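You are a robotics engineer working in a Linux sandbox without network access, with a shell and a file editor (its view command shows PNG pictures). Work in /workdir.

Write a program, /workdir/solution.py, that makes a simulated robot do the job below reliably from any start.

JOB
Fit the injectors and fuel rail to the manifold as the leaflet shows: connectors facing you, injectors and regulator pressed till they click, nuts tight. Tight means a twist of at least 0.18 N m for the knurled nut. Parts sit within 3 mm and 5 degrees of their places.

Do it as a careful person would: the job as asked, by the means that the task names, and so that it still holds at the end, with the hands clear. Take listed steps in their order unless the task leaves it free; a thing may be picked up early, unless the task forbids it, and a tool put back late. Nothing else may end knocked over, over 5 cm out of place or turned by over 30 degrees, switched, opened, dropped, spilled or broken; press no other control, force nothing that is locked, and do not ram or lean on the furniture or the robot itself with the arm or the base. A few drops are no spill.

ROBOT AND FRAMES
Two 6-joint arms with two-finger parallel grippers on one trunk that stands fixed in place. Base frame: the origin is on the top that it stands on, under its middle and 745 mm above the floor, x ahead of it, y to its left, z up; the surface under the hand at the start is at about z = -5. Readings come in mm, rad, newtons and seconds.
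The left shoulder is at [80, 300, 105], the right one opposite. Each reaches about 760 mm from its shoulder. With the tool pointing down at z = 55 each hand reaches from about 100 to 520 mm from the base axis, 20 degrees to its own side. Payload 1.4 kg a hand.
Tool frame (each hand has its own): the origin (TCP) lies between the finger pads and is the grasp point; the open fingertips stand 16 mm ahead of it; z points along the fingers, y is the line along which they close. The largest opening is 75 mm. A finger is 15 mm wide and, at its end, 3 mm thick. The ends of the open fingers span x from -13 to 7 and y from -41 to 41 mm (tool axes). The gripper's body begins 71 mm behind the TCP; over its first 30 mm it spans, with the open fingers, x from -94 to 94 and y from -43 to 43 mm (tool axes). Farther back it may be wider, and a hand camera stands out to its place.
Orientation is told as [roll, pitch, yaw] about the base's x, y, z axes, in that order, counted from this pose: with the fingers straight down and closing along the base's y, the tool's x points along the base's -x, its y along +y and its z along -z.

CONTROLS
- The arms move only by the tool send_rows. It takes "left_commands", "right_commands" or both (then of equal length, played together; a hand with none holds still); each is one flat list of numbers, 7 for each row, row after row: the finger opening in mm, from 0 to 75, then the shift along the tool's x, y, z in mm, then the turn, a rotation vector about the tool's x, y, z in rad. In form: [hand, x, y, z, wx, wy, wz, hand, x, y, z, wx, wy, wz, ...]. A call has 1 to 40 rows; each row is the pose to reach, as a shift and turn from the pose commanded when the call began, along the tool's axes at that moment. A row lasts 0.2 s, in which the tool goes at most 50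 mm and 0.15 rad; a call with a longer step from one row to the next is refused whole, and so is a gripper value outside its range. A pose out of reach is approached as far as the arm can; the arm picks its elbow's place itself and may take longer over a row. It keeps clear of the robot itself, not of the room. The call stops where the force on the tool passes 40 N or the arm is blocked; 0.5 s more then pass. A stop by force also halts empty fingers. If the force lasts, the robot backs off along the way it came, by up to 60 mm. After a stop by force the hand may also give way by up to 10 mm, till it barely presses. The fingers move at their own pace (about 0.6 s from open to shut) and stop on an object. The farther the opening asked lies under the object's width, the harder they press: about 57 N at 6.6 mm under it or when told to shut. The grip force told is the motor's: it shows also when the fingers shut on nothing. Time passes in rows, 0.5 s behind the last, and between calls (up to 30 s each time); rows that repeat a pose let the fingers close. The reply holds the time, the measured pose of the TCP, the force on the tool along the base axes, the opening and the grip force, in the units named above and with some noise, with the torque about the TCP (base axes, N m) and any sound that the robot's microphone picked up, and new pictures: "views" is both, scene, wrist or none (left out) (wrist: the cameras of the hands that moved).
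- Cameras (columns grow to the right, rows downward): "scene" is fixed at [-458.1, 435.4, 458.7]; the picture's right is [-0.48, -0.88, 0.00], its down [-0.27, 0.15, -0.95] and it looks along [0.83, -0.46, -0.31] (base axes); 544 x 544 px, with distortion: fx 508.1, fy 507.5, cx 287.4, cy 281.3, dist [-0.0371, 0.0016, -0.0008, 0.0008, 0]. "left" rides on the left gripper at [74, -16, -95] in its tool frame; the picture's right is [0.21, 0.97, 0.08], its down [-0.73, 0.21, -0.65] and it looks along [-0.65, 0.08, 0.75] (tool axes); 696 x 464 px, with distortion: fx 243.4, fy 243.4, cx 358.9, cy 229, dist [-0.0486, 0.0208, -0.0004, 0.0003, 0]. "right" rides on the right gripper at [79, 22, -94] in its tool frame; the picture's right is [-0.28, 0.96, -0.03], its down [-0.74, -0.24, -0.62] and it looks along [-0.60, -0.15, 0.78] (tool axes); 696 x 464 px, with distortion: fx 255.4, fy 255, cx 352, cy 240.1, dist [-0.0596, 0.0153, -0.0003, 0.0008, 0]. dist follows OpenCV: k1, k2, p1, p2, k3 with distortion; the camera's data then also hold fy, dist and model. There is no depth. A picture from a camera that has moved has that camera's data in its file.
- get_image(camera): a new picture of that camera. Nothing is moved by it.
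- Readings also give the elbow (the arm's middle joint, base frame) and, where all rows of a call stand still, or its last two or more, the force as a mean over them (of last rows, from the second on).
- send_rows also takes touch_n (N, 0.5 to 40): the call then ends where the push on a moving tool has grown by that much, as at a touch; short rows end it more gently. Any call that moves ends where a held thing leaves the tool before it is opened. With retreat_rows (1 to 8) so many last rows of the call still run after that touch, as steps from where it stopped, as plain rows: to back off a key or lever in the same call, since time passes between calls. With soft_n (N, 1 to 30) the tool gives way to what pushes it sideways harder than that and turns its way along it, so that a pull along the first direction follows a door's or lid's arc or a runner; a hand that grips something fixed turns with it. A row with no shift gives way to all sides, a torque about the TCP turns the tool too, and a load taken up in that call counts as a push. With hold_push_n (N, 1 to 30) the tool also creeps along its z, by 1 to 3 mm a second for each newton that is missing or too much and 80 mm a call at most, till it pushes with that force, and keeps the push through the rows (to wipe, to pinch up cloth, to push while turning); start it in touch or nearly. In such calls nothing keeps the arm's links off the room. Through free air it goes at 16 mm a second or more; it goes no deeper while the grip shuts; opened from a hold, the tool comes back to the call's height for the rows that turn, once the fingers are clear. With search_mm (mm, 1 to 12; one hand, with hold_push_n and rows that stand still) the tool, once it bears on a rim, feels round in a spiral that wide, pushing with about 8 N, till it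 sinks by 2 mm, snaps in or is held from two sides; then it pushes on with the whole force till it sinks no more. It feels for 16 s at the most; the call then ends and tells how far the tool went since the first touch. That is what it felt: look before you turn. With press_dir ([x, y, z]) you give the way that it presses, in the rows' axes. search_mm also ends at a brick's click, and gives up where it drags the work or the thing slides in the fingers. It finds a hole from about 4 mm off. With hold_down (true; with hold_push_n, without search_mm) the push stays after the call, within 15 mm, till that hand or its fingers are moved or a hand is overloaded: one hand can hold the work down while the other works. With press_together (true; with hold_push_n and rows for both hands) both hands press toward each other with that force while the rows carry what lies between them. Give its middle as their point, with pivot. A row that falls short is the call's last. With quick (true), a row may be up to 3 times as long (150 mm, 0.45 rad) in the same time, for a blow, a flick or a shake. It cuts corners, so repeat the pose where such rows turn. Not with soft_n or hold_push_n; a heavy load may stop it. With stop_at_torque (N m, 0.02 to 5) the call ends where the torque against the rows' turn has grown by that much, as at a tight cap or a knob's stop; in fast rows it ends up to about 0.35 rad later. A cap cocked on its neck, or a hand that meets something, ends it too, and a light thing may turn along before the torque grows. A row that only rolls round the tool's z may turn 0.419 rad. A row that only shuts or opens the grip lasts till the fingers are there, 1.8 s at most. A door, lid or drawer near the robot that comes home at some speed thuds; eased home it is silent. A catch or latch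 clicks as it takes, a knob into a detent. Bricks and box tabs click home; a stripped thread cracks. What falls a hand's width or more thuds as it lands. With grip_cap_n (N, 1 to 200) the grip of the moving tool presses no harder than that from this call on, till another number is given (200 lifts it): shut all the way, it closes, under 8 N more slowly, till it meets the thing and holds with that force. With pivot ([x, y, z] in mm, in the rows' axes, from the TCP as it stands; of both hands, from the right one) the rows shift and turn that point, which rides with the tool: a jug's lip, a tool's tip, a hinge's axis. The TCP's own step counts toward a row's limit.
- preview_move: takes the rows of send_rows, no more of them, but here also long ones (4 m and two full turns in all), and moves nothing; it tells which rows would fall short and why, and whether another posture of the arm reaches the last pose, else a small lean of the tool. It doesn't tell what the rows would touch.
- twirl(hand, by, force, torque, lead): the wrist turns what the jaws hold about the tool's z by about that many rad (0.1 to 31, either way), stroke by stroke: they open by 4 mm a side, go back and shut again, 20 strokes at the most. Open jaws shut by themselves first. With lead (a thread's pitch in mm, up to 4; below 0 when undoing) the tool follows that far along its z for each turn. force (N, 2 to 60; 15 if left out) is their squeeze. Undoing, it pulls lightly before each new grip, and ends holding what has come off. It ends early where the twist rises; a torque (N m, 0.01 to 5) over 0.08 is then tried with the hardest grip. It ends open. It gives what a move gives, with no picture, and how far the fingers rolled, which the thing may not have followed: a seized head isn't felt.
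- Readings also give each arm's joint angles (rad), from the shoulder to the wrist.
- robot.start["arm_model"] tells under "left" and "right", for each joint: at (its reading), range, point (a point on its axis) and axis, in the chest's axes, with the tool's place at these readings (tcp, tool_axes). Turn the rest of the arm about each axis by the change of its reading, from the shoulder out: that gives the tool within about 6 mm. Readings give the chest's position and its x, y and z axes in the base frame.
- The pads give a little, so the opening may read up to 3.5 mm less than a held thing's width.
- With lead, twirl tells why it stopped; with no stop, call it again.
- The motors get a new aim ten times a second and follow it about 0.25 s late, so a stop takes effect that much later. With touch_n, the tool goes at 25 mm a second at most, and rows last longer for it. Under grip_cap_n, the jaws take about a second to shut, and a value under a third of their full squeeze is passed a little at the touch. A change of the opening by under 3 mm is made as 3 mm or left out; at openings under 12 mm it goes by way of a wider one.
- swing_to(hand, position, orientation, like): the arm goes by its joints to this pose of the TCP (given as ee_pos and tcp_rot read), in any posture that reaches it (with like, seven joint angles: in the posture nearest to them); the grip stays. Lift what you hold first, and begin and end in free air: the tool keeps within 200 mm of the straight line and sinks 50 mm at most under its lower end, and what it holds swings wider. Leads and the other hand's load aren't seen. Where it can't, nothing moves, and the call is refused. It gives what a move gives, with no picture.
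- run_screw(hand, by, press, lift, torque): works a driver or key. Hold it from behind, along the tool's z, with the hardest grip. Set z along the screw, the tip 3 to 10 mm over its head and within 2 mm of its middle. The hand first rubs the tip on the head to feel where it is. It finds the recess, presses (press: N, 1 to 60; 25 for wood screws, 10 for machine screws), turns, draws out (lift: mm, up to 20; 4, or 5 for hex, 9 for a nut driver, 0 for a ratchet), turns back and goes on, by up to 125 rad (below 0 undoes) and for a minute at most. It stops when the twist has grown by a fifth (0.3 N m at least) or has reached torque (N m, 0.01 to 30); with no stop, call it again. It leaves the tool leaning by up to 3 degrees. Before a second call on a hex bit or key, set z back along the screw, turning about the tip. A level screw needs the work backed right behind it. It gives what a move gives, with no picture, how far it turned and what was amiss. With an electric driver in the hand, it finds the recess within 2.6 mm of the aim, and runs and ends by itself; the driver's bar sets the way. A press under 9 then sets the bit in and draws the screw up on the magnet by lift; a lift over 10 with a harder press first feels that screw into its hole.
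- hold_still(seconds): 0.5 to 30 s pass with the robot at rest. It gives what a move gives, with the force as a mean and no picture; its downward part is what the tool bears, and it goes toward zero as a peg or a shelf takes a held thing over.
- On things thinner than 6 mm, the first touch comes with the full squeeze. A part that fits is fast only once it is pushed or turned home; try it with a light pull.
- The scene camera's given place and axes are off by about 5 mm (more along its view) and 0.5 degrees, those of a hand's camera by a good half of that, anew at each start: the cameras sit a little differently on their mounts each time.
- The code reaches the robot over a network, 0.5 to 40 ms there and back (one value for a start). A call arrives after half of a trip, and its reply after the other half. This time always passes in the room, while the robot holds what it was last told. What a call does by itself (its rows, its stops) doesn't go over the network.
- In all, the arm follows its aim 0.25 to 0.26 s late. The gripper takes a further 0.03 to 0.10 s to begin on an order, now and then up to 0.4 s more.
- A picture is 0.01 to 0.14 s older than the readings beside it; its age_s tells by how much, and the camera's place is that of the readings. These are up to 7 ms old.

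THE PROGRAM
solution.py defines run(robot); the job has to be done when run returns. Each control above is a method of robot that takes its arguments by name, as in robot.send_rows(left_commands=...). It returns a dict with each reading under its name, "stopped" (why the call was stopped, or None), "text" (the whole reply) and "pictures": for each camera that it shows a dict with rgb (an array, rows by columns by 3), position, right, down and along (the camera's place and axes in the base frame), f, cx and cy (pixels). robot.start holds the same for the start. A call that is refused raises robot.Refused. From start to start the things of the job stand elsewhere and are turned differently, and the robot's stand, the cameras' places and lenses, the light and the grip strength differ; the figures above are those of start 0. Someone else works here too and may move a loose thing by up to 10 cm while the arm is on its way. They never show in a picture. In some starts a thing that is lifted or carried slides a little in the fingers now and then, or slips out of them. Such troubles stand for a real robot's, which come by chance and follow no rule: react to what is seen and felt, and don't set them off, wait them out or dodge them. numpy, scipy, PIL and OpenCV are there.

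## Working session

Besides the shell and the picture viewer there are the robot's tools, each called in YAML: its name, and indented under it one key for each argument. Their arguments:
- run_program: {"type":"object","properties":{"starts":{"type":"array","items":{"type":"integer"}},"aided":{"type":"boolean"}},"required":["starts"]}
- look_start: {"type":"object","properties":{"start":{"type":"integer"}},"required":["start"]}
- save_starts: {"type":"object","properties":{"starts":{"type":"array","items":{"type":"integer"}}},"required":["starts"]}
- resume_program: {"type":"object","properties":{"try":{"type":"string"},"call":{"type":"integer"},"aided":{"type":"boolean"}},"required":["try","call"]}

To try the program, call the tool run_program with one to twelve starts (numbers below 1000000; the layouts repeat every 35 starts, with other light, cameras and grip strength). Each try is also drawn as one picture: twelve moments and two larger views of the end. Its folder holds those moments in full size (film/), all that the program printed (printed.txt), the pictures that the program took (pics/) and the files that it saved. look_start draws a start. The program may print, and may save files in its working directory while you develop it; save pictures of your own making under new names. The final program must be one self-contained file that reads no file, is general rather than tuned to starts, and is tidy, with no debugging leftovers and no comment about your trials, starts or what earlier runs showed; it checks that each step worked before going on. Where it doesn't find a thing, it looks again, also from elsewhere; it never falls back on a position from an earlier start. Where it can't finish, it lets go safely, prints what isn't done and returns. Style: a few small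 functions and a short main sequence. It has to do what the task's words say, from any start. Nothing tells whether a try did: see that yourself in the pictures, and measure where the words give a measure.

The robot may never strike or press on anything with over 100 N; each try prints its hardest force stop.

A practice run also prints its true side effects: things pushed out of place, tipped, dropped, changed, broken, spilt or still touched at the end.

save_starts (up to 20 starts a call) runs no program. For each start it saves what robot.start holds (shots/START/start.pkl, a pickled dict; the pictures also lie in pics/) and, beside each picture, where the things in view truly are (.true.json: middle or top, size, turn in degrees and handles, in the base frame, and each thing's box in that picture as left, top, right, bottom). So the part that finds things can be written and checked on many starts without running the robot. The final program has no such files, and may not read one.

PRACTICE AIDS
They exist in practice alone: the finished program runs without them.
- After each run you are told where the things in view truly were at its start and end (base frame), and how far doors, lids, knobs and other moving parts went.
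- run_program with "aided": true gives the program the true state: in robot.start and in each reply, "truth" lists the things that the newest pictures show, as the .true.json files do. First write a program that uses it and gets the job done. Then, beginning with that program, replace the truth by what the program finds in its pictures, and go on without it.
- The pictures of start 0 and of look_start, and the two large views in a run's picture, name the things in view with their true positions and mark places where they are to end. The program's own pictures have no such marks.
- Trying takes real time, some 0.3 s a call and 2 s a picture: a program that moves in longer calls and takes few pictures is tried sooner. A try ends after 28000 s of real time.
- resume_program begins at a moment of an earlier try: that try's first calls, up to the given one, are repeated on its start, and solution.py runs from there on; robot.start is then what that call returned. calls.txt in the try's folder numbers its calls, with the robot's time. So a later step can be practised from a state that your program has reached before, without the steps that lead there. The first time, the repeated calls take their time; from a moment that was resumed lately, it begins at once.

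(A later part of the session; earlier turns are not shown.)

```bash
cd /workdir && cat src/d_cal.py src/e_shape.py src/f_models.py src/g_fit.py
```

```text
# ---------------------------------------------------------------- self-calibration

# Motor angles from which a hand camera sees its half of the bench; both arms use them, mirrored.
SURVEY = np.array([
    [0.47, 0.35, 1.47, 1.37, 0.80, 1.17], [0.51, 0.39, 1.25, 1.04, 0.85, 1.77], [-0.25, 0.26, 1.25, 1.44, 0.95, 1.83],
    [-0.39, 0.37, 1.46, 1.34, 0.78, 1.40], [0.35, -0.50, 2.17, 0.92, 0.99, 1.89], [-0.70, -0.80, 2.31, 1.16, 0.90, 1.89],
    [-0.65, -0.28, 1.99, 1.17, 0.81, 1.45], [-0.55, -0.18, 1.70, 1.40, 1.37, 0.28], [-0.16, -0.65, 2.20, 1.40, 2.40, -0.56],
    [0.14, -0.16, 1.99, 1.35, 2.25, -1.85], [0.18, 0.20, 1.61, 1.43, 2.28, -1.39], [-0.03, 0.33, 1.34, 1.27, 1.98, -1.81],
    [0.66, -0.42, 2.12, 1.36, 2.36, -1.53], [0.92, 0.16, 1.73, 1.43, 2.40, -1.53], [0.60, 0.10, 1.40, 1.45, 1.57, 0.00],
    [0.10, 0.10, 1.40, 1.45, 1.57, 0.00]])
PARK = np.array([-0.3, -0.6, 1.9, 1.3, 1.57, 0.0])


def survey(arms):
    """Lifts both hands clear, and has each take pictures of its half of the bench."""
    for arm in arms:
        arm.glide([arm.aim - [0, 0.25, 0, 0, 0, 0]], opening=0)
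        arm.recall_aim()
        arm.glide([PARK])
    pictures = []
    for arm in arms:
        for aim in SURVEY:
            arm.glide([aim], speed=40, rest=1)
            pictures.append(arm.look())
        arm.glide([PARK])
    return pictures


def features(picture):
    grey = cv2.createCLAHE(2, (6, 4)).apply(cv2.cvtColor(picture.rgb, cv2.COLOR_RGB2GRAY))
    points, looks = cv2.SIFT_create(2000, contrastThreshold=0.015).detectAndCompute(grey, None)
    return picture.sights(np.array([p.pt for p in points]) - 0.25), np.sqrt(looks / looks.sum(1, keepdims=True))


def matches(pictures):
    """Pairs of picture numbers, and the directions in which both see one point."""
    found, pairs = [features(p) for p in pictures], []
    for i, j in itertools.combinations(range(len(pictures)), 2):
        if pictures[i].pose[:3, 2] @ pictures[j].pose[:3, 2] < 0.3:
            continue
        alike = found[i][1] @ found[j][1].T
        mate, best = alike.argmax(1), alike.max(1)
        good = alike.argmax(0)[mate] == np.arange(len(mate))
        alike[np.arange(len(mate)), mate] = 0
        good &= (1 - best < 0.6 * (1 - alike.max(1))) & (norm(found[i][0] - found[j][0][mate]) > 0.02)
        a, b = found[i][0][good], found[j][0][mate[good]]
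        if len(a) >= 15:
            mask = cv2.findEssentialMat(a[:, :2], b[:, :2], np.eye(3), cv2.USAC_ACCURATE, 0.999, 0.004)[1]
            kept = np.flatnonzero(mask) if mask is not None and mask.sum() >= 12 else []
            pairs += [np.r_[i, j, a[k], b[k]] for k in kept[::len(kept) // 60 + 1]]
    pairs = np.array(pairs)
    return pairs[:, 0].astype(int), pairs[:, 1].astype(int), pairs[:, 2:5], pairs[:, 5:]


def calibrate(arms, pictures):
    """Sets the arms' errors so that rays to matched points meet, with the bench at z = 0. Returns those points."""
    i, j, a, b = matches(pictures)
    motors, lags = np.array([p.motors for p in pictures]), np.array([p.lag for p in pictures])

    def rays(x):
        poses = np.zeros((len(pictures), 4, 4))
        for arm, part in zip(arms, x.reshape(2, -1)):
            arm.assume(USUAL_ERRORS + ERROR_SPREAD * part)
            own = [p.arm is arm for p in pictures]
            poses[own] = arm.tool_at(arm.true_joints(motors[own], lags[own])) @ arm.mount
        return (poses[i, :3, 3], poses[j, :3, 3] - poses[i, :3, 3],
                np.einsum("nab,nb->na", poses[i, :3, :3], a), np.einsum("nab,nb->na", poses[j, :3, :3], b))

    def misses(x):
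        _, baseline, u, v = rays(x)
        across = np.cross(baseline, u)
        return 250 * (across * v).sum(1) / np.hypot(norm(across), norm(np.cross(baseline, v)))

    def residuals(x, scale):
        miss = misses(x) / scale
        return np.r_[np.sign(miss) * scale * np.sqrt(np.log1p(miss ** 2)) / 2, x]

    x = np.zeros(2 * len(USUAL_ERRORS))
    for scale in (10, 2, 0.6):
        x = least_squares(residuals, x, args=(scale,), method="lm", ftol=1e-5).x
    if np.median(abs(misses(x))) > 1:
        raise Mishap("the cameras could not be calibrated")
    eye, baseline, u, v = rays(x)
    normal = np.cross(u, v)
    points = eye + u * ((np.cross(baseline, v) * normal).sum(1) / norm(normal) ** 2)[:, None]
    points = points[(abs(misses(x)) < 1) & (norm(np.cross(unit(u), unit(v))) > 0.2)]
    level = inverse(bench_plane(points))
    for arm in arms:
        arm.foot = level @ arm.foot
    for picture in pictures:
        picture.locate()
    return apply(level, points)


def bench_plane(points):
    """A pose on the plane in which most of the low points lie."""
    points = points[(abs(points - [300, 0, 0]) < [300, 550, 30]).all(1)]
    terms = np.c_[points[:, :2], np.ones(len(points))]
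    plane = np.array([0, 0, np.percentile(points[:, 2], 30)])
    for scale in np.geomspace(5, 1.5, 20):
        trust = 1 / (1 + ((points[:, 2] - terms @ plane) / scale) ** 2)
        plane = np.linalg.lstsq(terms * trust[:, None], points[:, 2] * trust, rcond=None)[0]
    return pose([0, 0, plane[2]], spin([plane[1], -plane[0], 0]))


# ---------------------------------------------------------------- shapes

class Shape:
    """Convex solids, with the creases and round sides that show as edges in a picture."""

    def __init__(self, solids=(), creases=(), sides=(), faces=None):
        self.solids = list(solids)                      # the corners of each
        self.faces = faces or [np.unique(ConvexHull(corners).equations.round(5), axis=0) for corners in self.solids]
        self.creases = np.reshape(creases, (-1, 6))     # point, direction
        self.sides = np.reshape(sides, (-1, 9))         # point on the axis, axis, radius, slope, left or right

    def __add__(self, other):
        return Shape(self.solids + other.solids, np.vstack([self.creases, other.creases]),
                     np.vstack([self.sides, other.sides]), self.faces + other.faces)

    def moved(self, t=np.eye(4), scale=1.0):
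        def carried(rows):
            return np.c_[apply(t, rows[:, :3] * scale), rows[:, 3:6] @ t[:3, :3].T]
        return Shape([apply(t, corners * scale) for corners in self.solids], carried(self.creases),
                     np.c_[carried(self.sides), self.sides[:, 6:] * [scale, 1, 1]],
                     [face * [1, 1, 1, scale] @ inverse(t) for face in self.faces])

    def distance(self, points):
        """How far points lie outside the shape (negative inside)."""
        return np.min([(points @ face[:, :3].T + face[:, 3]).max(-1) for face in self.faces], axis=0)

    def bounds(self):
        return np.array([[corners.min(0), corners.max(0)] for corners in self.solids]).reshape(-1, 2, 3)

    def gap(self, points, most):
        """The distance, as far as it is under the given one."""
        flat = points.reshape(-1, 3)
        gaps = np.full(len(flat), float(most))
        if len(flat):
            for k in np.flatnonzero(((self.bounds[:, 0] - most < flat.max(0)) & (self.bounds[:, 1] + most > flat.min(0))).all(1)):
                near = np.arange(len(flat))
                for axis, (low, high) in enumerate(self.bounds[k].T):
                    near = near[abs(flat[near, axis] - (low + high) / 2) < (high - low) / 2 + most]
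                gaps[near] = np.minimum(gaps[near], (flat[near] @ self.faces[k][:, :3].T + self.faces[k][:, 3]).max(-1))
        return gaps.reshape(points.shape[:-1])

    def hides(self, eye, points, slack=0.5):
        """Which points are hidden from the eye by more than a graze."""
        hidden = np.zeros(len(points), bool)
        for face in self.faces:
            start, rate = face[:, :3] @ eye + face[:, 3] + slack, (points - eye) @ face[:, :3].T
            crossing = -start / np.where(abs(rate) < 1e-9, 1e-9, rate)
            hidden |= np.where(rate < 0, crossing, 0).max(1) < np.where(rate >= 0, crossing, 1).min(1, initial=1)
        return hidden

    def edges(self, eye):
        """Points and directions of all edges, hidden or not, as seen from the eye."""
        centre, axis, (radius, slope, hand) = self.sides[:, :3], self.sides[:, 3:6], self.sides[:, 6:].T
        along = ((eye - centre) * axis).sum(1)
        across = eye - centre - along[:, None] * axis
        cosine = np.clip((radius + slope * along) / np.maximum(norm(across), 1e-6), -1, 1)[:, None]
        out = cosine * unit(across) + hand[:, None] * np.sqrt(1 - cosine ** 2) * np.cross(axis, unit(across))
        points = np.where(abs(cosine) < 1, centre + radius[:, None] * out, centre)
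        return np.vstack([self.creases[:, :3], points]), np.vstack([self.creases[:, 3:], axis + slope[:, None] * out])

    @functools.lru_cache(maxsize=None)
    def skin(self, spacing):
        """Points on the surface, about so far apart."""
        points = []
        for corners in self.solids:
            for a, b, c in corners[ConvexHull(corners).simplices]:
                n = int(2 * norm(np.array([a - b, b - c, c - a])).max() / spacing) + 2
                u, v = np.triu_indices(n + 1)
                points.append(a + np.outer(u / n, b - a) + np.outer(1 - v / n, c - a))
        points = np.vstack(self.solids + points)
        points = points[self.distance(points) > -0.5]
        return points[np.unique(np.round(points / spacing), axis=0, return_index=True)[1]]


def circle(count):
    angle = (np.arange(count) + 0.5) * 2 * np.pi / count
    return np.c_[np.cos(angle), np.sin(angle), np.zeros(count)]


def ring(radius, z, at=(0, 0)):
    """A circular crease."""
    out = circle(4 * int(3 + radius / 2))
    return Shape(creases=np.c_[out * radius + [*at, z], np.cross(Z, out)])


def line(a, b, spacing=4.0):
    """A straight crease."""
    count = max(2, round(norm(np.subtract(b, a)) / spacing))
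    return Shape(creases=np.c_[np.linspace(a, b, 2 * count + 1)[1::2], np.tile(unit(np.subtract(b, a)), (count, 1))])


def rod(radius, z0, z1, at=(0, 0), top=None, rims=(True, True)):
    """An upright cylinder, or a cone if the top has another radius."""
    top = radius if top is None else top
    count = max(2, int(min(abs(z1 - z0) / 2, 8 + abs(z1 - z0) / 8)))
    sides = [[*at, z0 + (z1 - z0) * f, *Z, radius + (top - radius) * f, (top - radius) / (z1 - z0), hand]
             for f in (np.arange(count) + 0.5) / count for hand in (-1, 1)]
    shape = Shape([np.vstack([circle(20) * radius + [*at, z0], circle(20) * top + [*at, z1]])], sides=sides)
    return sum((ring(r, z, at) for r, z, shows in zip((radius, top), (z0, z1), rims) if shows), shape)


def box(low, high, spacing=4.0):
    corners = np.array(list(itertools.product(*zip(low, high))), float)
    return sum((line(a, b, spacing) for a, b in itertools.combinations(corners, 2) if (a != b).sum() == 1), Shape([corners]))


def hull(*corners):
    return Shape([np.array(corners, float)])


def beam(x0, x1, y0, y1, z0, z1, radius):
    """A bar along y with rounded corners."""
    rods = [rod(radius, -y1, -y0, (x, z), rims=(0, 0)).moved(pose(axes=about(X, np.pi / 2)))
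            for x in (x0 + radius, x1 - radius) for z in (z0 + radius, z1 - radius)]
    return Shape([np.vstack([r.solids[0] for r in rods])], sides=np.vstack([r.sides for r in rods]))


# The gripper in its tool frame: the finger on the +y side when shut, and the body.
FINGER = (hull([7, 0, 16], [-5, 0, 16], [7, 3, 16], [-5, 3, 16], [7, 0, -66], [7, 27, -66], [-60, 0, -46],
               [-60, 13, -46], [-60, 0, -66], [-60, 19, -66])
          + hull([-60, 0, -46], [-60, 13, -46], [-96, 0, -61], [-96, 14, -61], [-96, 0, -73], [-96, 14, -73],
                 [7, 0, -73], [7, 27, -73], [7, 0, -66], [7, 27, -66]))
PALM = (box([-94, -43, -92], [0, 43, -66]) + rod(30, -195, -92, (-44, 0)) + box([-96, -16, -118], [-70, 16, -92]))

TRUNK = sum([box([8, y - 114, 0], [100, y + 114, 24]) + rod(48, 0, 110, (60, y)) for y in (-300, 300)], rod(58, 0, 70) + rod(28, 0, 900))


@functools.lru_cache(maxsize=None)
def fingers(opening):
    finger = FINGER.moved(pose([0, opening / 2, 0]))
    return finger + finger.moved(np.diag([1.0, -1, 1, 1]))


# The parts at their usual size. Each stands on its origin as it will in the end, with x away from the robot.
PORTS, STUDS = [(0, 114), (0, 38), (0, -38), (0, -114)], [(26, 76), (26, -76)]
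BLOCK_HEIGHT, STUD_TOP, SOCKET = 41.5, 96.8, (0, -152)
ALONG_X = pose(axes=about(Y, np.pi / 2))
MANIFOLD = sum(
    [rod(15.4, 0, 4, at) + ring(10.4, 4, at) + rod(16, 42, 80, (16, at[1]), rims=(0, 0)).moved(ALONG_X) for at in PORTS]
    + [rod(9.9, 0, 4, at) + rod(3.8, 4, 75.3, at, rims=(0, 0)) + rod(3.9, 75.3, STUD_TOP, at) for at in STUDS]
    + [rod(6.2, -33, -29, (x, y), rims=(0, 1)) for x in (-39.3, 106.5) for y in (-159, 159)]
    + [box([-51, -170, -BLOCK_HEIGHT], [116, 170, -33], 8), beam(74, 110, -143, 143, -33, 2, 11)],
    box([-24, -150, -33], [42, 150, 0]))
SEAL = rod(10, 0, 9.6) + ring(5.2, 9.6)
SPACER = rod(9.4, 0, 65.5) + ring(5.2, 65.5)
NUT = rod(12.8, 3.6, 14.6) + ring(4.5, 14.6) + Shape(rod(8, 0, 3.6).solids)
INJECTOR = (rod(4.8, 0, 18.5) + rod(9.5, 18.5, 37) + rod(10, 37, 63.4) + rod(10, 63.4, 68.8, top=6, rims=(0, 0))
            + rod(6, 68.8, 84, rims=(0, 0)) + ring(6, 78.5) + ring(6, 80.8) + rod(6, 84, 87.7, top=4.4, rims=(0, 1))
            + box([-23.4, -6, 43.5], [-8, 6, 58], 2.5))
REGULATOR = (rod(5, 0, 11.7, rims=(1, 0)) + rod(5, 11.7, 15.6, top=18) + rod(18, 15.6, 25, rims=(0, 1)) + rod(20, 25, 29)
             + rod(15.7, 29, 45) + rod(15.7, 45, 48, top=7, rims=(0, 0)) + rod(2.5, 48, 58.4))
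RAIL = sum(
    [rod(10.5, 0, 13.8, at) for at in PORTS]
    + [box([9, y - 14.2, 6], [40, y + 14.2, 10.5], 3) + ring(4.6, 10.5, (x, y)) for x, y in STUDS]
    + [rod(12, 32.3, 46.5, SOCKET) + ring(6.4, 46.5, SOCKET), line([-6, 139, 31.3], [6, 139, 31.3]),
       rod(3.5, 140, 162).moved(pose([0, 0, 23.4], about(X, -np.pi / 2)))],
    beam(-8.8, 8.8, -168.5, 140, 14.5, 32.3, 1.8))
STAND_SIZES = {"injector stand": (170, 40, 28), "regulator stand": (60, 60, 20)}


# ---------------------------------------------------------------- fitting shapes to pictures

def leeway(t, shift, turn, about_point=None, axes=np.eye(3)):
    """Twists (columns) by which a pose may be off: shifts along the given axes and turns about them."""
    lever = t[:3, 3] - (t[:3, 3] if about_point is None else about_point)
    turns = axes * turn
    twists = np.block([[axes * shift, np.cross(turns.T, lever).T], [np.zeros((3, 3)), turns], [np.zeros((1, 6))]])
    return twists[:, twists.any(0)]


def outline(shape, t, picture, screens=()):
    """The edges that a picture should show of a shape: points, pixels, normals and weights."""
    eye = apply(inverse(t), [picture.eye])[0]
    points, ways = shape.edges(eye)
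    world = apply(t, points)
    shown = np.flatnonzero(picture.shows(world))
    shown = shown[~shape.hides(eye, points[shown])]
    for screen in screens:
        shown = shown[~screen.hides(picture.eye, world[shown])]
    pixels = picture.project(world[shown])
    along = picture.project(world[shown] + 0.2 * ways[shown] @ t[:3, :3].T) - pixels
    return world[shown], pixels, unit(along[:, ::-1] * [1, -1]), np.minimum(1, 5 * norm(along))


def edge_peaks(picture, pixels, normals, steps):
    """At each step along each normal: how clear an edge lies there, and exactly where."""
    across = pixels[:, None] + np.r_[steps[0] - 1, steps[0] - 0.5, steps, steps[-1] + 0.5, steps[-1] + 1][:, None] * normals[:, None]
    a, b = (picture.sample(across + side * normals[:, None, ::-1] * [1, -1]) for side in (-0.8, 0.8))
    change = norm((a + b)[:, 2:] - (a + b)[:, :-2]) / 2
    before, peak, after = change[:, :-2], change[:, 1:-1], change[:, 2:]
    clear = np.maximum(peak - 0.6 * norm(a - b)[:, 2:-2], 0) * (peak > before) * (peak >= after)
    exact = steps + np.clip((after - before) / (4 * np.maximum(2 * peak - before - after, 1e-6)), -0.25, 0.25)
    return clear ** 2 / (clear ** 2 + 2.5 ** 2) * (0.6 + 0.4 * clear / (clear + 10)), exact


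def edge_pass(shape, t, pictures, twists, screens, guesses, reach, blurs):
    """Moves guesses (multiples of the twists) to where edges agree. Returns the best, its support and its firmness."""
    steps, rows = np.arange(-2 * int(reach), 2 * int(reach) + 1) / 2, []
    for picture in pictures:
        points, pixels, normals, weights = outline(shape, t, picture, screens)
        if len(points) > 8:
            slope = ((picture.project(points[:, None] + 0.1 * np.eye(3)) - pixels[:, None]) * normals[:, None]).sum(-1) / 0.1
            lever = points - t[:3, 3]
            rows.append((np.c_[slope, np.cross(lever, slope), (lever * slope).sum(1)] @ twists,
                         weights / np.sqrt(1 + weights.sum() / 40), *edge_peaks(picture, pixels, normals, steps)))
    if not rows:
        return guesses[0], 0.0, np.eye(twists.shape[1])
    slopes, weights, clear, exact = map(np.concatenate, zip(*rows))
    size, lines, centre = twists.shape[1], np.arange(len(slopes)), guesses[0]
    squares = (slopes[:, :, None] * slopes[:, None]).reshape(len(slopes), -1)
    for blur in blurs:
        kernel = np.exp(-((steps[:, None] - steps) / blur) ** 2 / 2)
        found = clear @ kernel
        target = (clear * exact) @ kernel / (found + 1e-6)
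        found[:, [0, -1]] = 0
        for _ in range(4):
            index = np.clip(np.rint(2 * ((guesses - centre) @ slopes.T - steps[0])), 0, len(steps) - 1).astype(int)
            near = found[lines, index]
            trust = weights * near / (near + 0.3) / (0.25 + 0.25 * blur ** 2)
            firmness = (trust @ squares).reshape(-1, size, size) + np.eye(size)
            guesses = centre + np.linalg.solve(firmness, ((trust * target[lines, index]) @ slopes - centre)[..., None])[..., 0]
        support = np.minimum(near, 1) @ weights
        order = np.argsort(0.3 * (guesses ** 2).sum(1) - support)[:len(guesses) // 2 + 1]
        guesses = guesses[order]
    return guesses[0], support[order[0]] / weights.sum(), firmness[order[0]]


def fit(shape, t, pictures, twists, screens=(), tries=80, reach=9):
    """The pose near t at which a shape's edges lie best on those in the pictures, its support (0 to 1) and its scale.

    A seventh row of the twists lets the scale change.
    """
    x = np.zeros(twists.shape[1])
    passes = [(tries, reach, np.geomspace(reach / 3, 0.9, 6)), (tries // 8, 4, (1.3, 1.0, 0.8)), (0, 3, (0.8, 0.7))]
    for count, reach, blurs in passes[tries == 0:]:
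        guesses = x + np.random.default_rng(0).normal(size=(count + 1, len(x))) * (np.arange(count + 1) > 0)[:, None] * (1 if count == tries else 0.2)
        change = twists @ x
        x, support, _ = edge_pass(shape.moved(scale=1 + change[6]) if change[6] else shape, nudge(t, change[:6]), pictures,
                                  twists, screens, guesses, reach, blurs)
    change = twists @ x
    return nudge(t, change[:6]), support, 1 + change[6]
```

```bash
cd /workdir && cat src/h_find.py src/i_move.py
```

```text
# ---------------------------------------------------------------- finding things

def bench_grid(z, step=2.0, near=None):
    """Points at height z over the whole bench, or round one place."""
    x, y = ((44, 740), (-640, 640)) if near is None else near[:2, None] + [-150, 150]
    return np.stack(np.meshgrid(np.arange(*x, step), np.arange(*y, step), [z], indexing="ij"), -1)[:, :, 0]


def plan_view(pictures, layer, points, steep=3):
    """The mean of a layer of the pictures at the points; views from close above count most."""
    total, weights = 0, 1e-9
    for picture in pictures:
        away = norm(points - picture.eye)
        weight = picture.read(picture.unhidden, points) * np.maximum((picture.eye[2] - points[..., 2]) / away, 0.05) ** steep * (250 / away) ** 2
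        total, weights = total + weight * picture.read(layer(picture), points), weights + weight
    return (total / (weights + 0.01)).astype(np.float32)


def summits(values, points, count, apart=5):
    """The points at which the values have their highest local maxima."""
    tops = np.argwhere(values >= cv2.dilate(values, np.ones((2 * apart + 1,) * 2)))
    tops = tops[np.argsort(-values[tuple(tops.T)])[:count]]
    return points[tuple(tops.T)]


def best_views(pictures, t, points, count, screens=()):
    """The pictures that show most of the points (in t's frame) from nearest."""
    points, merits = apply(t, points), []
    for picture in pictures:
        shown = picture.shows(points)
        for screen in screens:
            shown &= ~screen.hides(picture.eye, points)
        merits.append((shown / np.maximum(norm(points - picture.eye), 150)).sum())
    return [pictures[k] for k in np.argsort(merits)[::-1][:count] if merits[k] > 0]


def holes(pictures, z, count):
    """The places at height z that look most like dark holes in something light."""
    grid = bench_grid(z)
    light = plan_view(pictures, lambda picture: picture.lab[..., 0].copy(), grid)
    depth = cv2.GaussianBlur(cv2.morphologyEx(light, cv2.MORPH_CLOSE, np.ones((1, 9))), (0, 0), 0.8)
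    depth = np.minimum(depth, cv2.GaussianBlur(cv2.morphologyEx(light, cv2.MORPH_CLOSE, np.ones((9, 1))), (0, 0), 0.8))
    return summits(depth - cv2.GaussianBlur(light, (0, 0), 0.8), grid, count)


def facing(left, right, z):
    """An upright pose midway between two points, with y toward the first."""
    y = unit(left - right)
    return pose([*(left + right)[:2] / 2, z], np.c_[np.cross(y, Z), y, Z])


def find_manifold(pictures):
    """The manifold's pose and the scale of all parts."""
    spots, guesses = holes(pictures, BLOCK_HEIGHT - 2, 40), []
    for left, right in itertools.permutations(spots, 2):
        for i, j in itertools.combinations(range(4), 2):
            scale = norm(left - right) / (PORTS[i][1] - PORTS[j][1])
            if abs(scale - 1) < 0.13 and unit(left - right)[1] > 0.3:
                t = facing(left, right, scale * BLOCK_HEIGHT) @ pose([0, -scale * (PORTS[i][1] + PORTS[j][1]) / 2, 0])
                miss = norm(apply(t, np.c_[PORTS, [-2] * 4] * scale)[:, None] - spots).min(1)
                guesses.append((np.minimum(miss, 6).sum(), t, scale))
    found = []
    for _, t, scale in sorted(guesses, key=lambda guess: guess[0]):
        if len(found) < 25 and all(abs(t - other).max() > 5 and support < 0.39 for other, support, _ in found):
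            views = best_views(pictures, t, np.c_[PORTS, [0] * 4], 8)
            twists = np.c_[leeway(t, [2, 2, 1.5], [0.002, 0.002, 0.015]), [0, 0, 0, 0, 0, 0, 0.015]]
            t, support, growth = fit(MANIFOLD.moved(scale=scale), t, views, twists, tries=40)
            found.append((t, support, scale * growth))
    return max(found, key=lambda one: one[1], default=(None, 0, 1))


def find_rail(pictures, shape, scale, screens):
    spots, found = holes(pictures, 10.5 * scale, 40), []
    for left, right in itertools.permutations(spots, 2):
        if abs(norm(left - right) - 152 * scale) < 4:
            t = facing(left, right, 0) @ pose([-26 * scale, 0, 0])
            views = best_views(pictures, t, np.c_[PORTS, [30] * 4], 6, screens)
            found.append(fit(shape, t, views, leeway(t, [2, 2, 2], [0.01, 0.04, 0.015]), screens, tries=24)[:2])
    return sorted(found, key=lambda one: -one[1])


def balance_colours(arms, pictures, manifold, scale):
    """Sets each camera's gains so that the block's top looks grey."""
    spots = apply(manifold, scale * np.array([[x, y, 0] for x in (-15, 5, 33) for y in (-140, -100, -55, 0, 55, 100, 140)]))
    for arm in arms:
        seen = [p.read(p.rgb, spots[p.shows(spots) & (unit(p.eye - spots)[:, 2] > 0.5)].reshape(1, -1, 3))[0]
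                for p in pictures if p.arm is arm and (p.shows(spots) & (unit(p.eye - spots)[:, 2] > 0.5)).any()]
        grey = np.median(np.vstack(seen), axis=0)
        arm.gains = (grey.mean() / grey).astype(np.float32)


def robust_fit(terms, values, scales):
    """Linear coefficients that heed the values less the farther they lie off, and how much each was heeded."""
    trust = np.ones(len(values))
    for scale in np.geomspace(*scales, 20):
        coefficients = np.linalg.lstsq(terms * trust[:, None], values * trust, rcond=None)[0]
        trust = 1 / (1 + ((values - terms @ coefficients) / scale) ** 2)
    return coefficients, trust


def find_leaflet(points, manifold):
    """The easel behind the manifold, from the points seen on its face."""
    frame = pose(manifold[:3, 3] * [1, 1, 0], manifold[:3, :3])
    points = apply(inverse(frame), points)
    points = points[(abs(points - [260, 0, 190]) < [160, 450, 140]).all(1)]
    if len(points) < 40:
        return Shape()
    face, trust = robust_fit(np.c_[points[:, 1:], np.ones(len(points))], points[:, 0], (30, 2))
    sides = np.percentile(points[trust > 0.5, 1], [0.3, 99.7]) + [-28, 28]
    return hull(*[[face @ [y, z, 1] + behind, y, z] for y in sides for z, behind in ((0, -6), (0, 215), (295, -6), (295, 40))]).moved(frame)


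def find_neighbours(pictures):
    """Walls a little beyond the bench's sides, where other things stand."""
    def blueness(picture):
        rgb = np.log(cv2.blur(picture.rgb * picture.arm.gains, (5, 5)) + 8)
        return rgb[..., 2] - rgb[..., 0]

    grid = bench_grid(0, 6.0)[15:]
    blue = plan_view(pictures, blueness, grid)
    bench = cv2.morphologyEx(np.uint8(blue > 0.45 * np.median(blue[:30, 40:-40])), cv2.MORPH_OPEN, np.ones((5, 5)))
    rows, walls = bench.any(1), Shape()
    for side in (-1, 1):
        ends = np.where(bench, side * grid[..., 1], 0).max(1)[rows]
        (slope, y), _ = robust_fit(np.c_[grid[rows, 0, 0], np.ones(len(ends))], ends, (60, 6))
        walls += hull(*[[x, side * (slope * x + y + out), z] for x in (140, 900) for out in (12, 400) for z in (0, 295)])
    return walls


def ramp(values, low, high):
    return np.clip((values - low) / (high - low), 0, 1)


@functools.lru_cache(maxsize=150)
def tint_layer(picture, tint):
    """The logarithm of how well each pixel has the tint."""
    rgb = cv2.GaussianBlur(picture.rgb * picture.arm.gains / 255, (0, 0), 0.8)
    light, red, yellow = cv2.split(cv2.cvtColor(np.minimum(rgb, 1), cv2.COLOR_RGB2Lab))
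    if tint == "green":
        share = ramp(-red, 10, 18) * ramp(yellow, -2, 6) * ramp(yellow - red, 16, 28)
    elif tint == "dark":
        share = ramp(rgb[..., 2] / np.median(rgb[..., 2][picture.unhidden > 0]), 0.9, 0.6)
    else:
        share = ramp(yellow + red / 2, 4, 14) * ramp(red, -18, -10)
        share = np.maximum(share, ramp(picture.lab[..., 0], 85, 95)) if tint == "brass" else share
    return np.log(0.08 + 0.92 * share) - np.log(0.08)


def tint_at(pictures, tint, points, steep=0):
    """From 0 to 1: whether all the pictures show the tint at the points."""
    return np.maximum(np.exp(plan_view(pictures, lambda picture: tint_layer(picture, tint), points, steep)) - 1, 0) * 0.08 / 0.92


class Kind:
    """A kind of thing: its shape, the tint of some of its solids, and the ways in which it rests on the bench."""

    def __init__(self, name, count, shape, tint, support, tilts, tinted=slice(None), round_=False):
        self.name, self.count, self.shape, self.tint, self.support, self.round = name, count, shape, tint, support, round_
        self.skin = shape.skin(2.5)
        self.radius = norm(self.skin - (self.skin.min(0) + self.skin.max(0)) / 2).max()
        coloured = Shape(shape.solids[tinted])
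        spots = np.random.default_rng(0).uniform(self.skin.min(0) - 8, self.skin.max(0) + 8, (4000, 3))
        depth = coloured.distance(spots)
        self.inside, self.outside = spots[depth < -1][:40], spots[(depth > 3) & (depth < 7)][:40]
        self.middle = spots[depth < 0].mean(0)
        self.girth = norm((self.inside - self.middle)[:, :2]).mean()
        self.rests = [pose([0, 0, -(self.skin @ axes[2]).min()], axes) for axes in spin(np.reshape(tilts, (-1, 3)))]

    def leeway(self, t, shift, tumbled):
        """Twists by which a resting or tumbled thing may be off a guess."""
        swing, middle = min(0.06, 1.6 / self.radius) * shift, apply(t, [self.middle])[0]
        twists = leeway(t, [shift, shift, shift if tumbled else 1], [swing if tumbled else 0.015] * 2 + [swing], middle)
        return np.c_[twists, leeway(t, 0, [0, 0, 0.08 * shift], axes=t[:3, :3])] if self.name == "injector" else twists

    def likeness(self, poses, pictures):
        """How well the tint fills the thing at each pose, less how far it spills over."""
        share = tint_at(pictures, self.tint, apply(poses, np.vstack([self.inside, self.outside])))
        return share[:, :len(self.inside)].mean(1) - 0.8 * share[:, len(self.inside):].mean(1)


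def make_kinds(scale):
    upright, lying = [0, 0, 0], [np.pi / 2, 0, 0]
    stands = [Kind(name, 1, box(-np.array(size) * scale / 2, np.array(size) * scale / 2), "warm", 0.6, [upright, lying])
              for name, size in STAND_SIZES.items()]
    kinds = [Kind("rail", 1, RAIL.moved(scale=scale), None, 0.42, upright),
             Kind("seal", 4, SEAL.moved(scale=scale), "green", 0.6, upright, round_=True),
             *stands,
             Kind("injector", 4, INJECTOR.moved(scale=scale), "warm", 0.42, [lying, np.negative(lying)], slice(2, None)),
             Kind("regulator", 1, REGULATOR.moved(scale=scale), "brass", 0.33, [1.82, 0, 0], slice(1, None), round_=True),
             Kind("nut", 2, NUT.moved(scale=scale), "brass", 0.58, upright, slice(1), round_=True),
             Kind("spacer", 2, SPACER.moved(scale=scale), "dark", 0.45, upright, round_=True)]
    return {kind.name: kind for kind in kinds}


def guess_poses(kind, spot, pictures, tumbled, rng):
    """A few different poses near a spot that suit the tints in the pictures."""
    poses = pose(axes=about(Z, rng.uniform(-np.pi, np.pi, 900))) @ np.array(kind.rests)[rng.integers(len(kind.rests), size=900)]
    free = np.array([1, 1, 0, 0, 0, 1.0])
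    if tumbled:
        poses, free = pose(axes=Rotation.random(2500, random_state=rng).as_matrix()), np.ones(6)
    middles = poses @ pose(kind.middle)
    middles[:, :3, 3] += (spot + rng.normal(size=(len(poses), 3)) * (1 + kind.radius / 10) - middles[:, :3, 3]) * free[:3]
    likeness, chosen = kind.likeness(middles @ pose(-kind.middle), pictures), []
    for k in np.argsort(-likeness)[:600 if kind.round else 200]:
        turns = [middles[k, :3, :3].T @ other[:3, :3] for other in chosen]
        if len(chosen) < (12 if tumbled or kind.round else 5) and all(turn[2, 2] < 0.92 if kind.round else np.trace(turn) < 2.7 for turn in turns):
            chosen.append(middles[k])
    middles = np.array(chosen)
    for size in (1, 0.7, 0.5, 0.3):
        twists = rng.normal(size=(50, len(middles), 6)) * np.repeat([4, 0 if kind.round else min(0.25, 6 / kind.radius)], 3) * free * size
        twists[0] = 0
        tried = nudge(middles, twists)
        likeness = kind.likeness((tried @ pose(-kind.middle)).reshape(-1, 4, 4), pictures).reshape(50, -1)
        middles = tried[likeness.argmax(0), np.arange(len(middles))]
    return (middles @ pose(-kind.middle))[likeness.max(0) > max(0.7 * likeness.max(), 0.3)]


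def tinted_spots(kind, pictures, solid, tumbled, near):
    """Places outside the known things where the kind's tint stands out, the likeliest first."""
    levels = {tuple(np.percentile(apply(rest, kind.inside)[:, 2], [20, 50, 80]).round()) for rest in kind.rests}
    spots = []
    for heights in [(z - 6, z + 6) for z in (16, 30, 44, 58)] if tumbled else levels:
        grid = bench_grid(np.mean(heights), 4.0, near)
        share = np.prod([tint_at(pictures, kind.tint, grid * [1, 1, 0] + z * Z, steep=2) for z in heights], axis=0)
        share = np.float32(share ** (1 / len(heights)) * (solid.gap(grid, 6) > 5))
        share = cv2.GaussianBlur(share, (0, 0), kind.girth / 7) - 0.6 * cv2.GaussianBlur(share, (0, 0), kind.girth / 2.5)
        spots += list(summits(share, np.dstack([grid, share]), 40, 3))
    spots.sort(key=lambda spot: -spot[3])
    return [spot[:3] for k, spot in enumerate(spots)
            if spot[3] > max(0.04, 0.2 * spots[0][3]) and all(norm(spot - other) > 9 for other in spots[:k])]


def merit(kind, t, support, pictures):
    """About 1 for a true sighting, and under 0.6 for a false one."""
    return support / kind.support * (min(1, kind.likeness(t[None], pictures)[0] / 0.55) if kind.tint else 1)


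def sightings(kind, pictures, screens, wanted, least, tumbled=False, near=None):
    """Poses of up to so many things of a kind that have the least merit and are apart from the screens."""
    solid, found, rng, effort = sum(screens, Shape()), [], np.random.default_rng(int(100 * least)), 0
    for spot in tinted_spots(kind, pictures, solid, tumbled, near):
        if len(found) == wanted or effort > 70 or solid.gap(spot, 6) < 5:
            continue
        views, fits = best_views(pictures, pose(spot), 12 * circle(4), 7, screens), [(0, None)]
        for t in guess_poses(kind, spot, views, tumbled, rng) if views else []:
            t, support, _ = fit(kind.shape, t, views, kind.leeway(t, 2.5, tumbled), screens, 24, 6)
            effort += 1
            if solid.gap(apply(t, kind.skin), 1).min() > -5:
                fits.append((merit(kind, t, support, views), t))
        worth, t = max(fits, key=lambda one: one[0])
        if worth > .45: log('  ', kind.name, spot, '%.2f' % worth)  # DBG
        if worth > least:
            found.append(t)
            solid += kind.shape.moved(t)
    return found


# ---------------------------------------------------------------- keeping clear

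LEVERS = np.array([400, 450, 400, 230, 180, 130])


@functools.lru_cache(maxsize=None)
def hand_balls(opening):
    """Points on the gripper, each with the room that it needs."""
    coarse, fine = FINGER.skin(9), FINGER.skin(3)
    finger = np.vstack([fine[fine[:, 2] > -10], coarse[coarse[:, 2] <= -10]]) + [0, opening / 2, 0]
    points = np.vstack([finger, finger * [1, -1, 1], PALM.skin(14)])
    return np.c_[points, np.clip(0.05 * (norm(points - 16 * Z) - 20), 0, 5)]


def balls(arm, q, opening, load=np.zeros((0, 3))):
    """Centres and radii of balls that cover a load, the hand, its camera and, last, the arm."""
    tool, joints, axes = arm.links(q)
    camera = np.c_[np.linspace([-20, 0, -125], apply(arm.mount, [-12 * Z])[0], 5), [10, 10, 10, 12, 20]]
    hand = np.vstack([np.c_[load, np.zeros(len(load))], hand_balls(round(opening)), camera])
    shoulder, elbow, wrist, centre = np.moveaxis(joints[..., 1:5, :], -2, 0)
    links = [centre - 58 * arm.side * axes[..., 4, :], wrist, 0.75 * wrist + 0.25 * elbow, 0.45 * wrist + 0.55 * elbow,
             elbow, 0.7 * elbow + 0.3 * shoulder]
    centres = np.concatenate([apply(tool, hand[:, :3]), np.stack(links, -2)], -2)
    return apply(arm.trim @ arm.foot, centres), np.r_[hand[:, 3], 40, 40, 42, 50, 60, 42]


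def arm_shape(arm, q):
    """The room that an arm takes up, with some to spare."""
    centres, radii = balls(arm, q, arm.opening)
    ball = np.vstack([circle(8), 0.6 * circle(4) + 0.9 * Z, 0.6 * circle(4) - 0.9 * Z])
    shape = fingers(round(arm.width)) + PALM + (arm.part.kind.shape.moved(arm.grip) if arm.part else Shape())
    return shape.moved(arm.tool_at(q)) + Shape([centre + 1.25 * radius * ball for centre, radius in zip(centres[-11:], radii[-11:])])


def clearance(arm, q, opening, solid, load=np.zeros((0, 3)), most=25):
    """For each posture, how far the arm stays from the solid and from its own upper arm, and how far above the bench."""
    centres, radii = balls(arm, q, opening, load)
    gaps = np.concatenate([solid.gap(centres[:, :-11], most + 5), solid.gap(centres[:, -11:], most + 60)], 1) - radii
    shoulder, elbow = np.moveaxis(arm.links(q)[1][:, 1:3, None], 1, 0)
    ahead, way = centres[:, -7::-12] - shoulder, unit(elbow - shoulder)
    own = norm(ahead - np.clip((ahead * way).sum(-1), 0, UPPER_ARM)[..., None] * way) - 62
    return np.minimum(gaps.min(1), own.min(1)), (centres[..., 2] - radii).min(1)


def route(arm, goal, opening, solid, load):
    """Postures by which the arm gets to a goal, keeping the more clear the farther it is from both ends."""
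    ends, rng = np.array([arm.joints, goal]), np.random.default_rng(0)
    end_gaps, end_heights = clearance(arm, ends, opening, solid, load)

    def free(q):
        away = np.maximum(norm((q[:, None] - ends) * LEVERS) - 50, 0)
        gaps, heights = clearance(arm, q, opening, solid, load)
        return ((gaps >= np.minimum(22, (np.minimum(0.7 * end_gaps - 0.5, np.minimum(end_gaps - 0.5, 10)) + 0.12 * away).min(1)))
                & (heights >= np.minimum(85, (end_heights - 8 + 0.25 * away).min(1))))

    centres = np.vstack([ends, ends.mean(0)])
    rises = np.zeros((3, 6))
    rises[:, 1:3] = np.linalg.pinv(arm.jacobian(centres, arm.forward(centres)[:, :3, 3])[:, :3, 1:3], rcond=0.08)[..., 2]
    for spread in (0.0004, 0.0015, 0.003):
        nodes = (centres + rng.uniform(20, 260, (25, 3, 1)) * (rises + spread * rng.normal(size=(25, 3, 6)))).reshape(-1, 6)
        nodes = np.clip(np.vstack([nodes, PARK]), *(arm.limits.T + arm.errors[:6] + [[0.03], [-0.03]]))
        nodes = np.vstack([ends, nodes[free(nodes)]])
        lengths, tested = norm((nodes[:, None] - nodes) * LEVERS) + 60, set()
        while len(tested) < 150 and (before := dijkstra(lengths, indices=0, return_predecessors=True)[1])[1] >= 0:
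            path = [1]
            while path[0]:
                path.insert(0, before[path[0]])
            for a, b in set(itertools.pairwise(path)) - tested:
                tested.add((a, b))
                if not free(np.linspace(nodes[a], nodes[b], int(lengths[a, b] / 16))).all():
                    lengths[a, b] = lengths[b, a] = 0
                    break
            else:
                return nodes[path[1:]]
    raise Mishap(f"the {arm.name} arm finds no free way")


def viewpoint(arm, points, solid, screens, other_eyes=(), seed=0):
    """A posture from which the arm's camera sees the points well, from another side than the other eyes."""
    rng, middle, count = np.random.default_rng(seed), points.mean(0), 30000
    ways = unit(rng.normal(size=(count, 3)) * [1, 1, 0.6] + 0.9 * Z)
    distances = rng.uniform(150, 300, count) + 0.3 * norm(points - middle).max()
    right = unit(np.cross(ways, rng.normal(size=(count, 3))))
    axes = np.stack([right, np.cross(right, ways), -ways], -1) @ spin(rng.normal(size=(count, 3)) * [0.12, 0.25, 0] - 0.3 * X)
    q = arm.joints_for(pose(middle + distances[:, None] * ways, axes) @ inverse(arm.mount))
    costs = distances / 120 + norm((q - arm.joints) * LEVERS) / 1200
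    for eye in other_eyes:
        costs += 2 * (ways @ unit(eye - middle)) ** 2
    order = np.flatnonzero((arm.margin(q) > 0.05) & (ways[:, 2] > 0.3))
    order = order[np.argsort(costs[order])]
    for batch in np.array_split(order[:2000], 10):
        gaps, heights = clearance(arm, q[batch], arm.opening, solid) if len(batch) else (0, 0)
        batch = batch[(gaps >= 25) & (heights > 50)][:25] if len(batch) else batch
        if len(batch):
            eyes = middle + distances[batch, None] * ways[batch]
            hidden = [sum(screens, Shape()).hides(eye, points).mean() for eye in eyes]
            return q[batch[np.argmin(costs[batch] + 3 * np.array(hidden))]]
    return None
```

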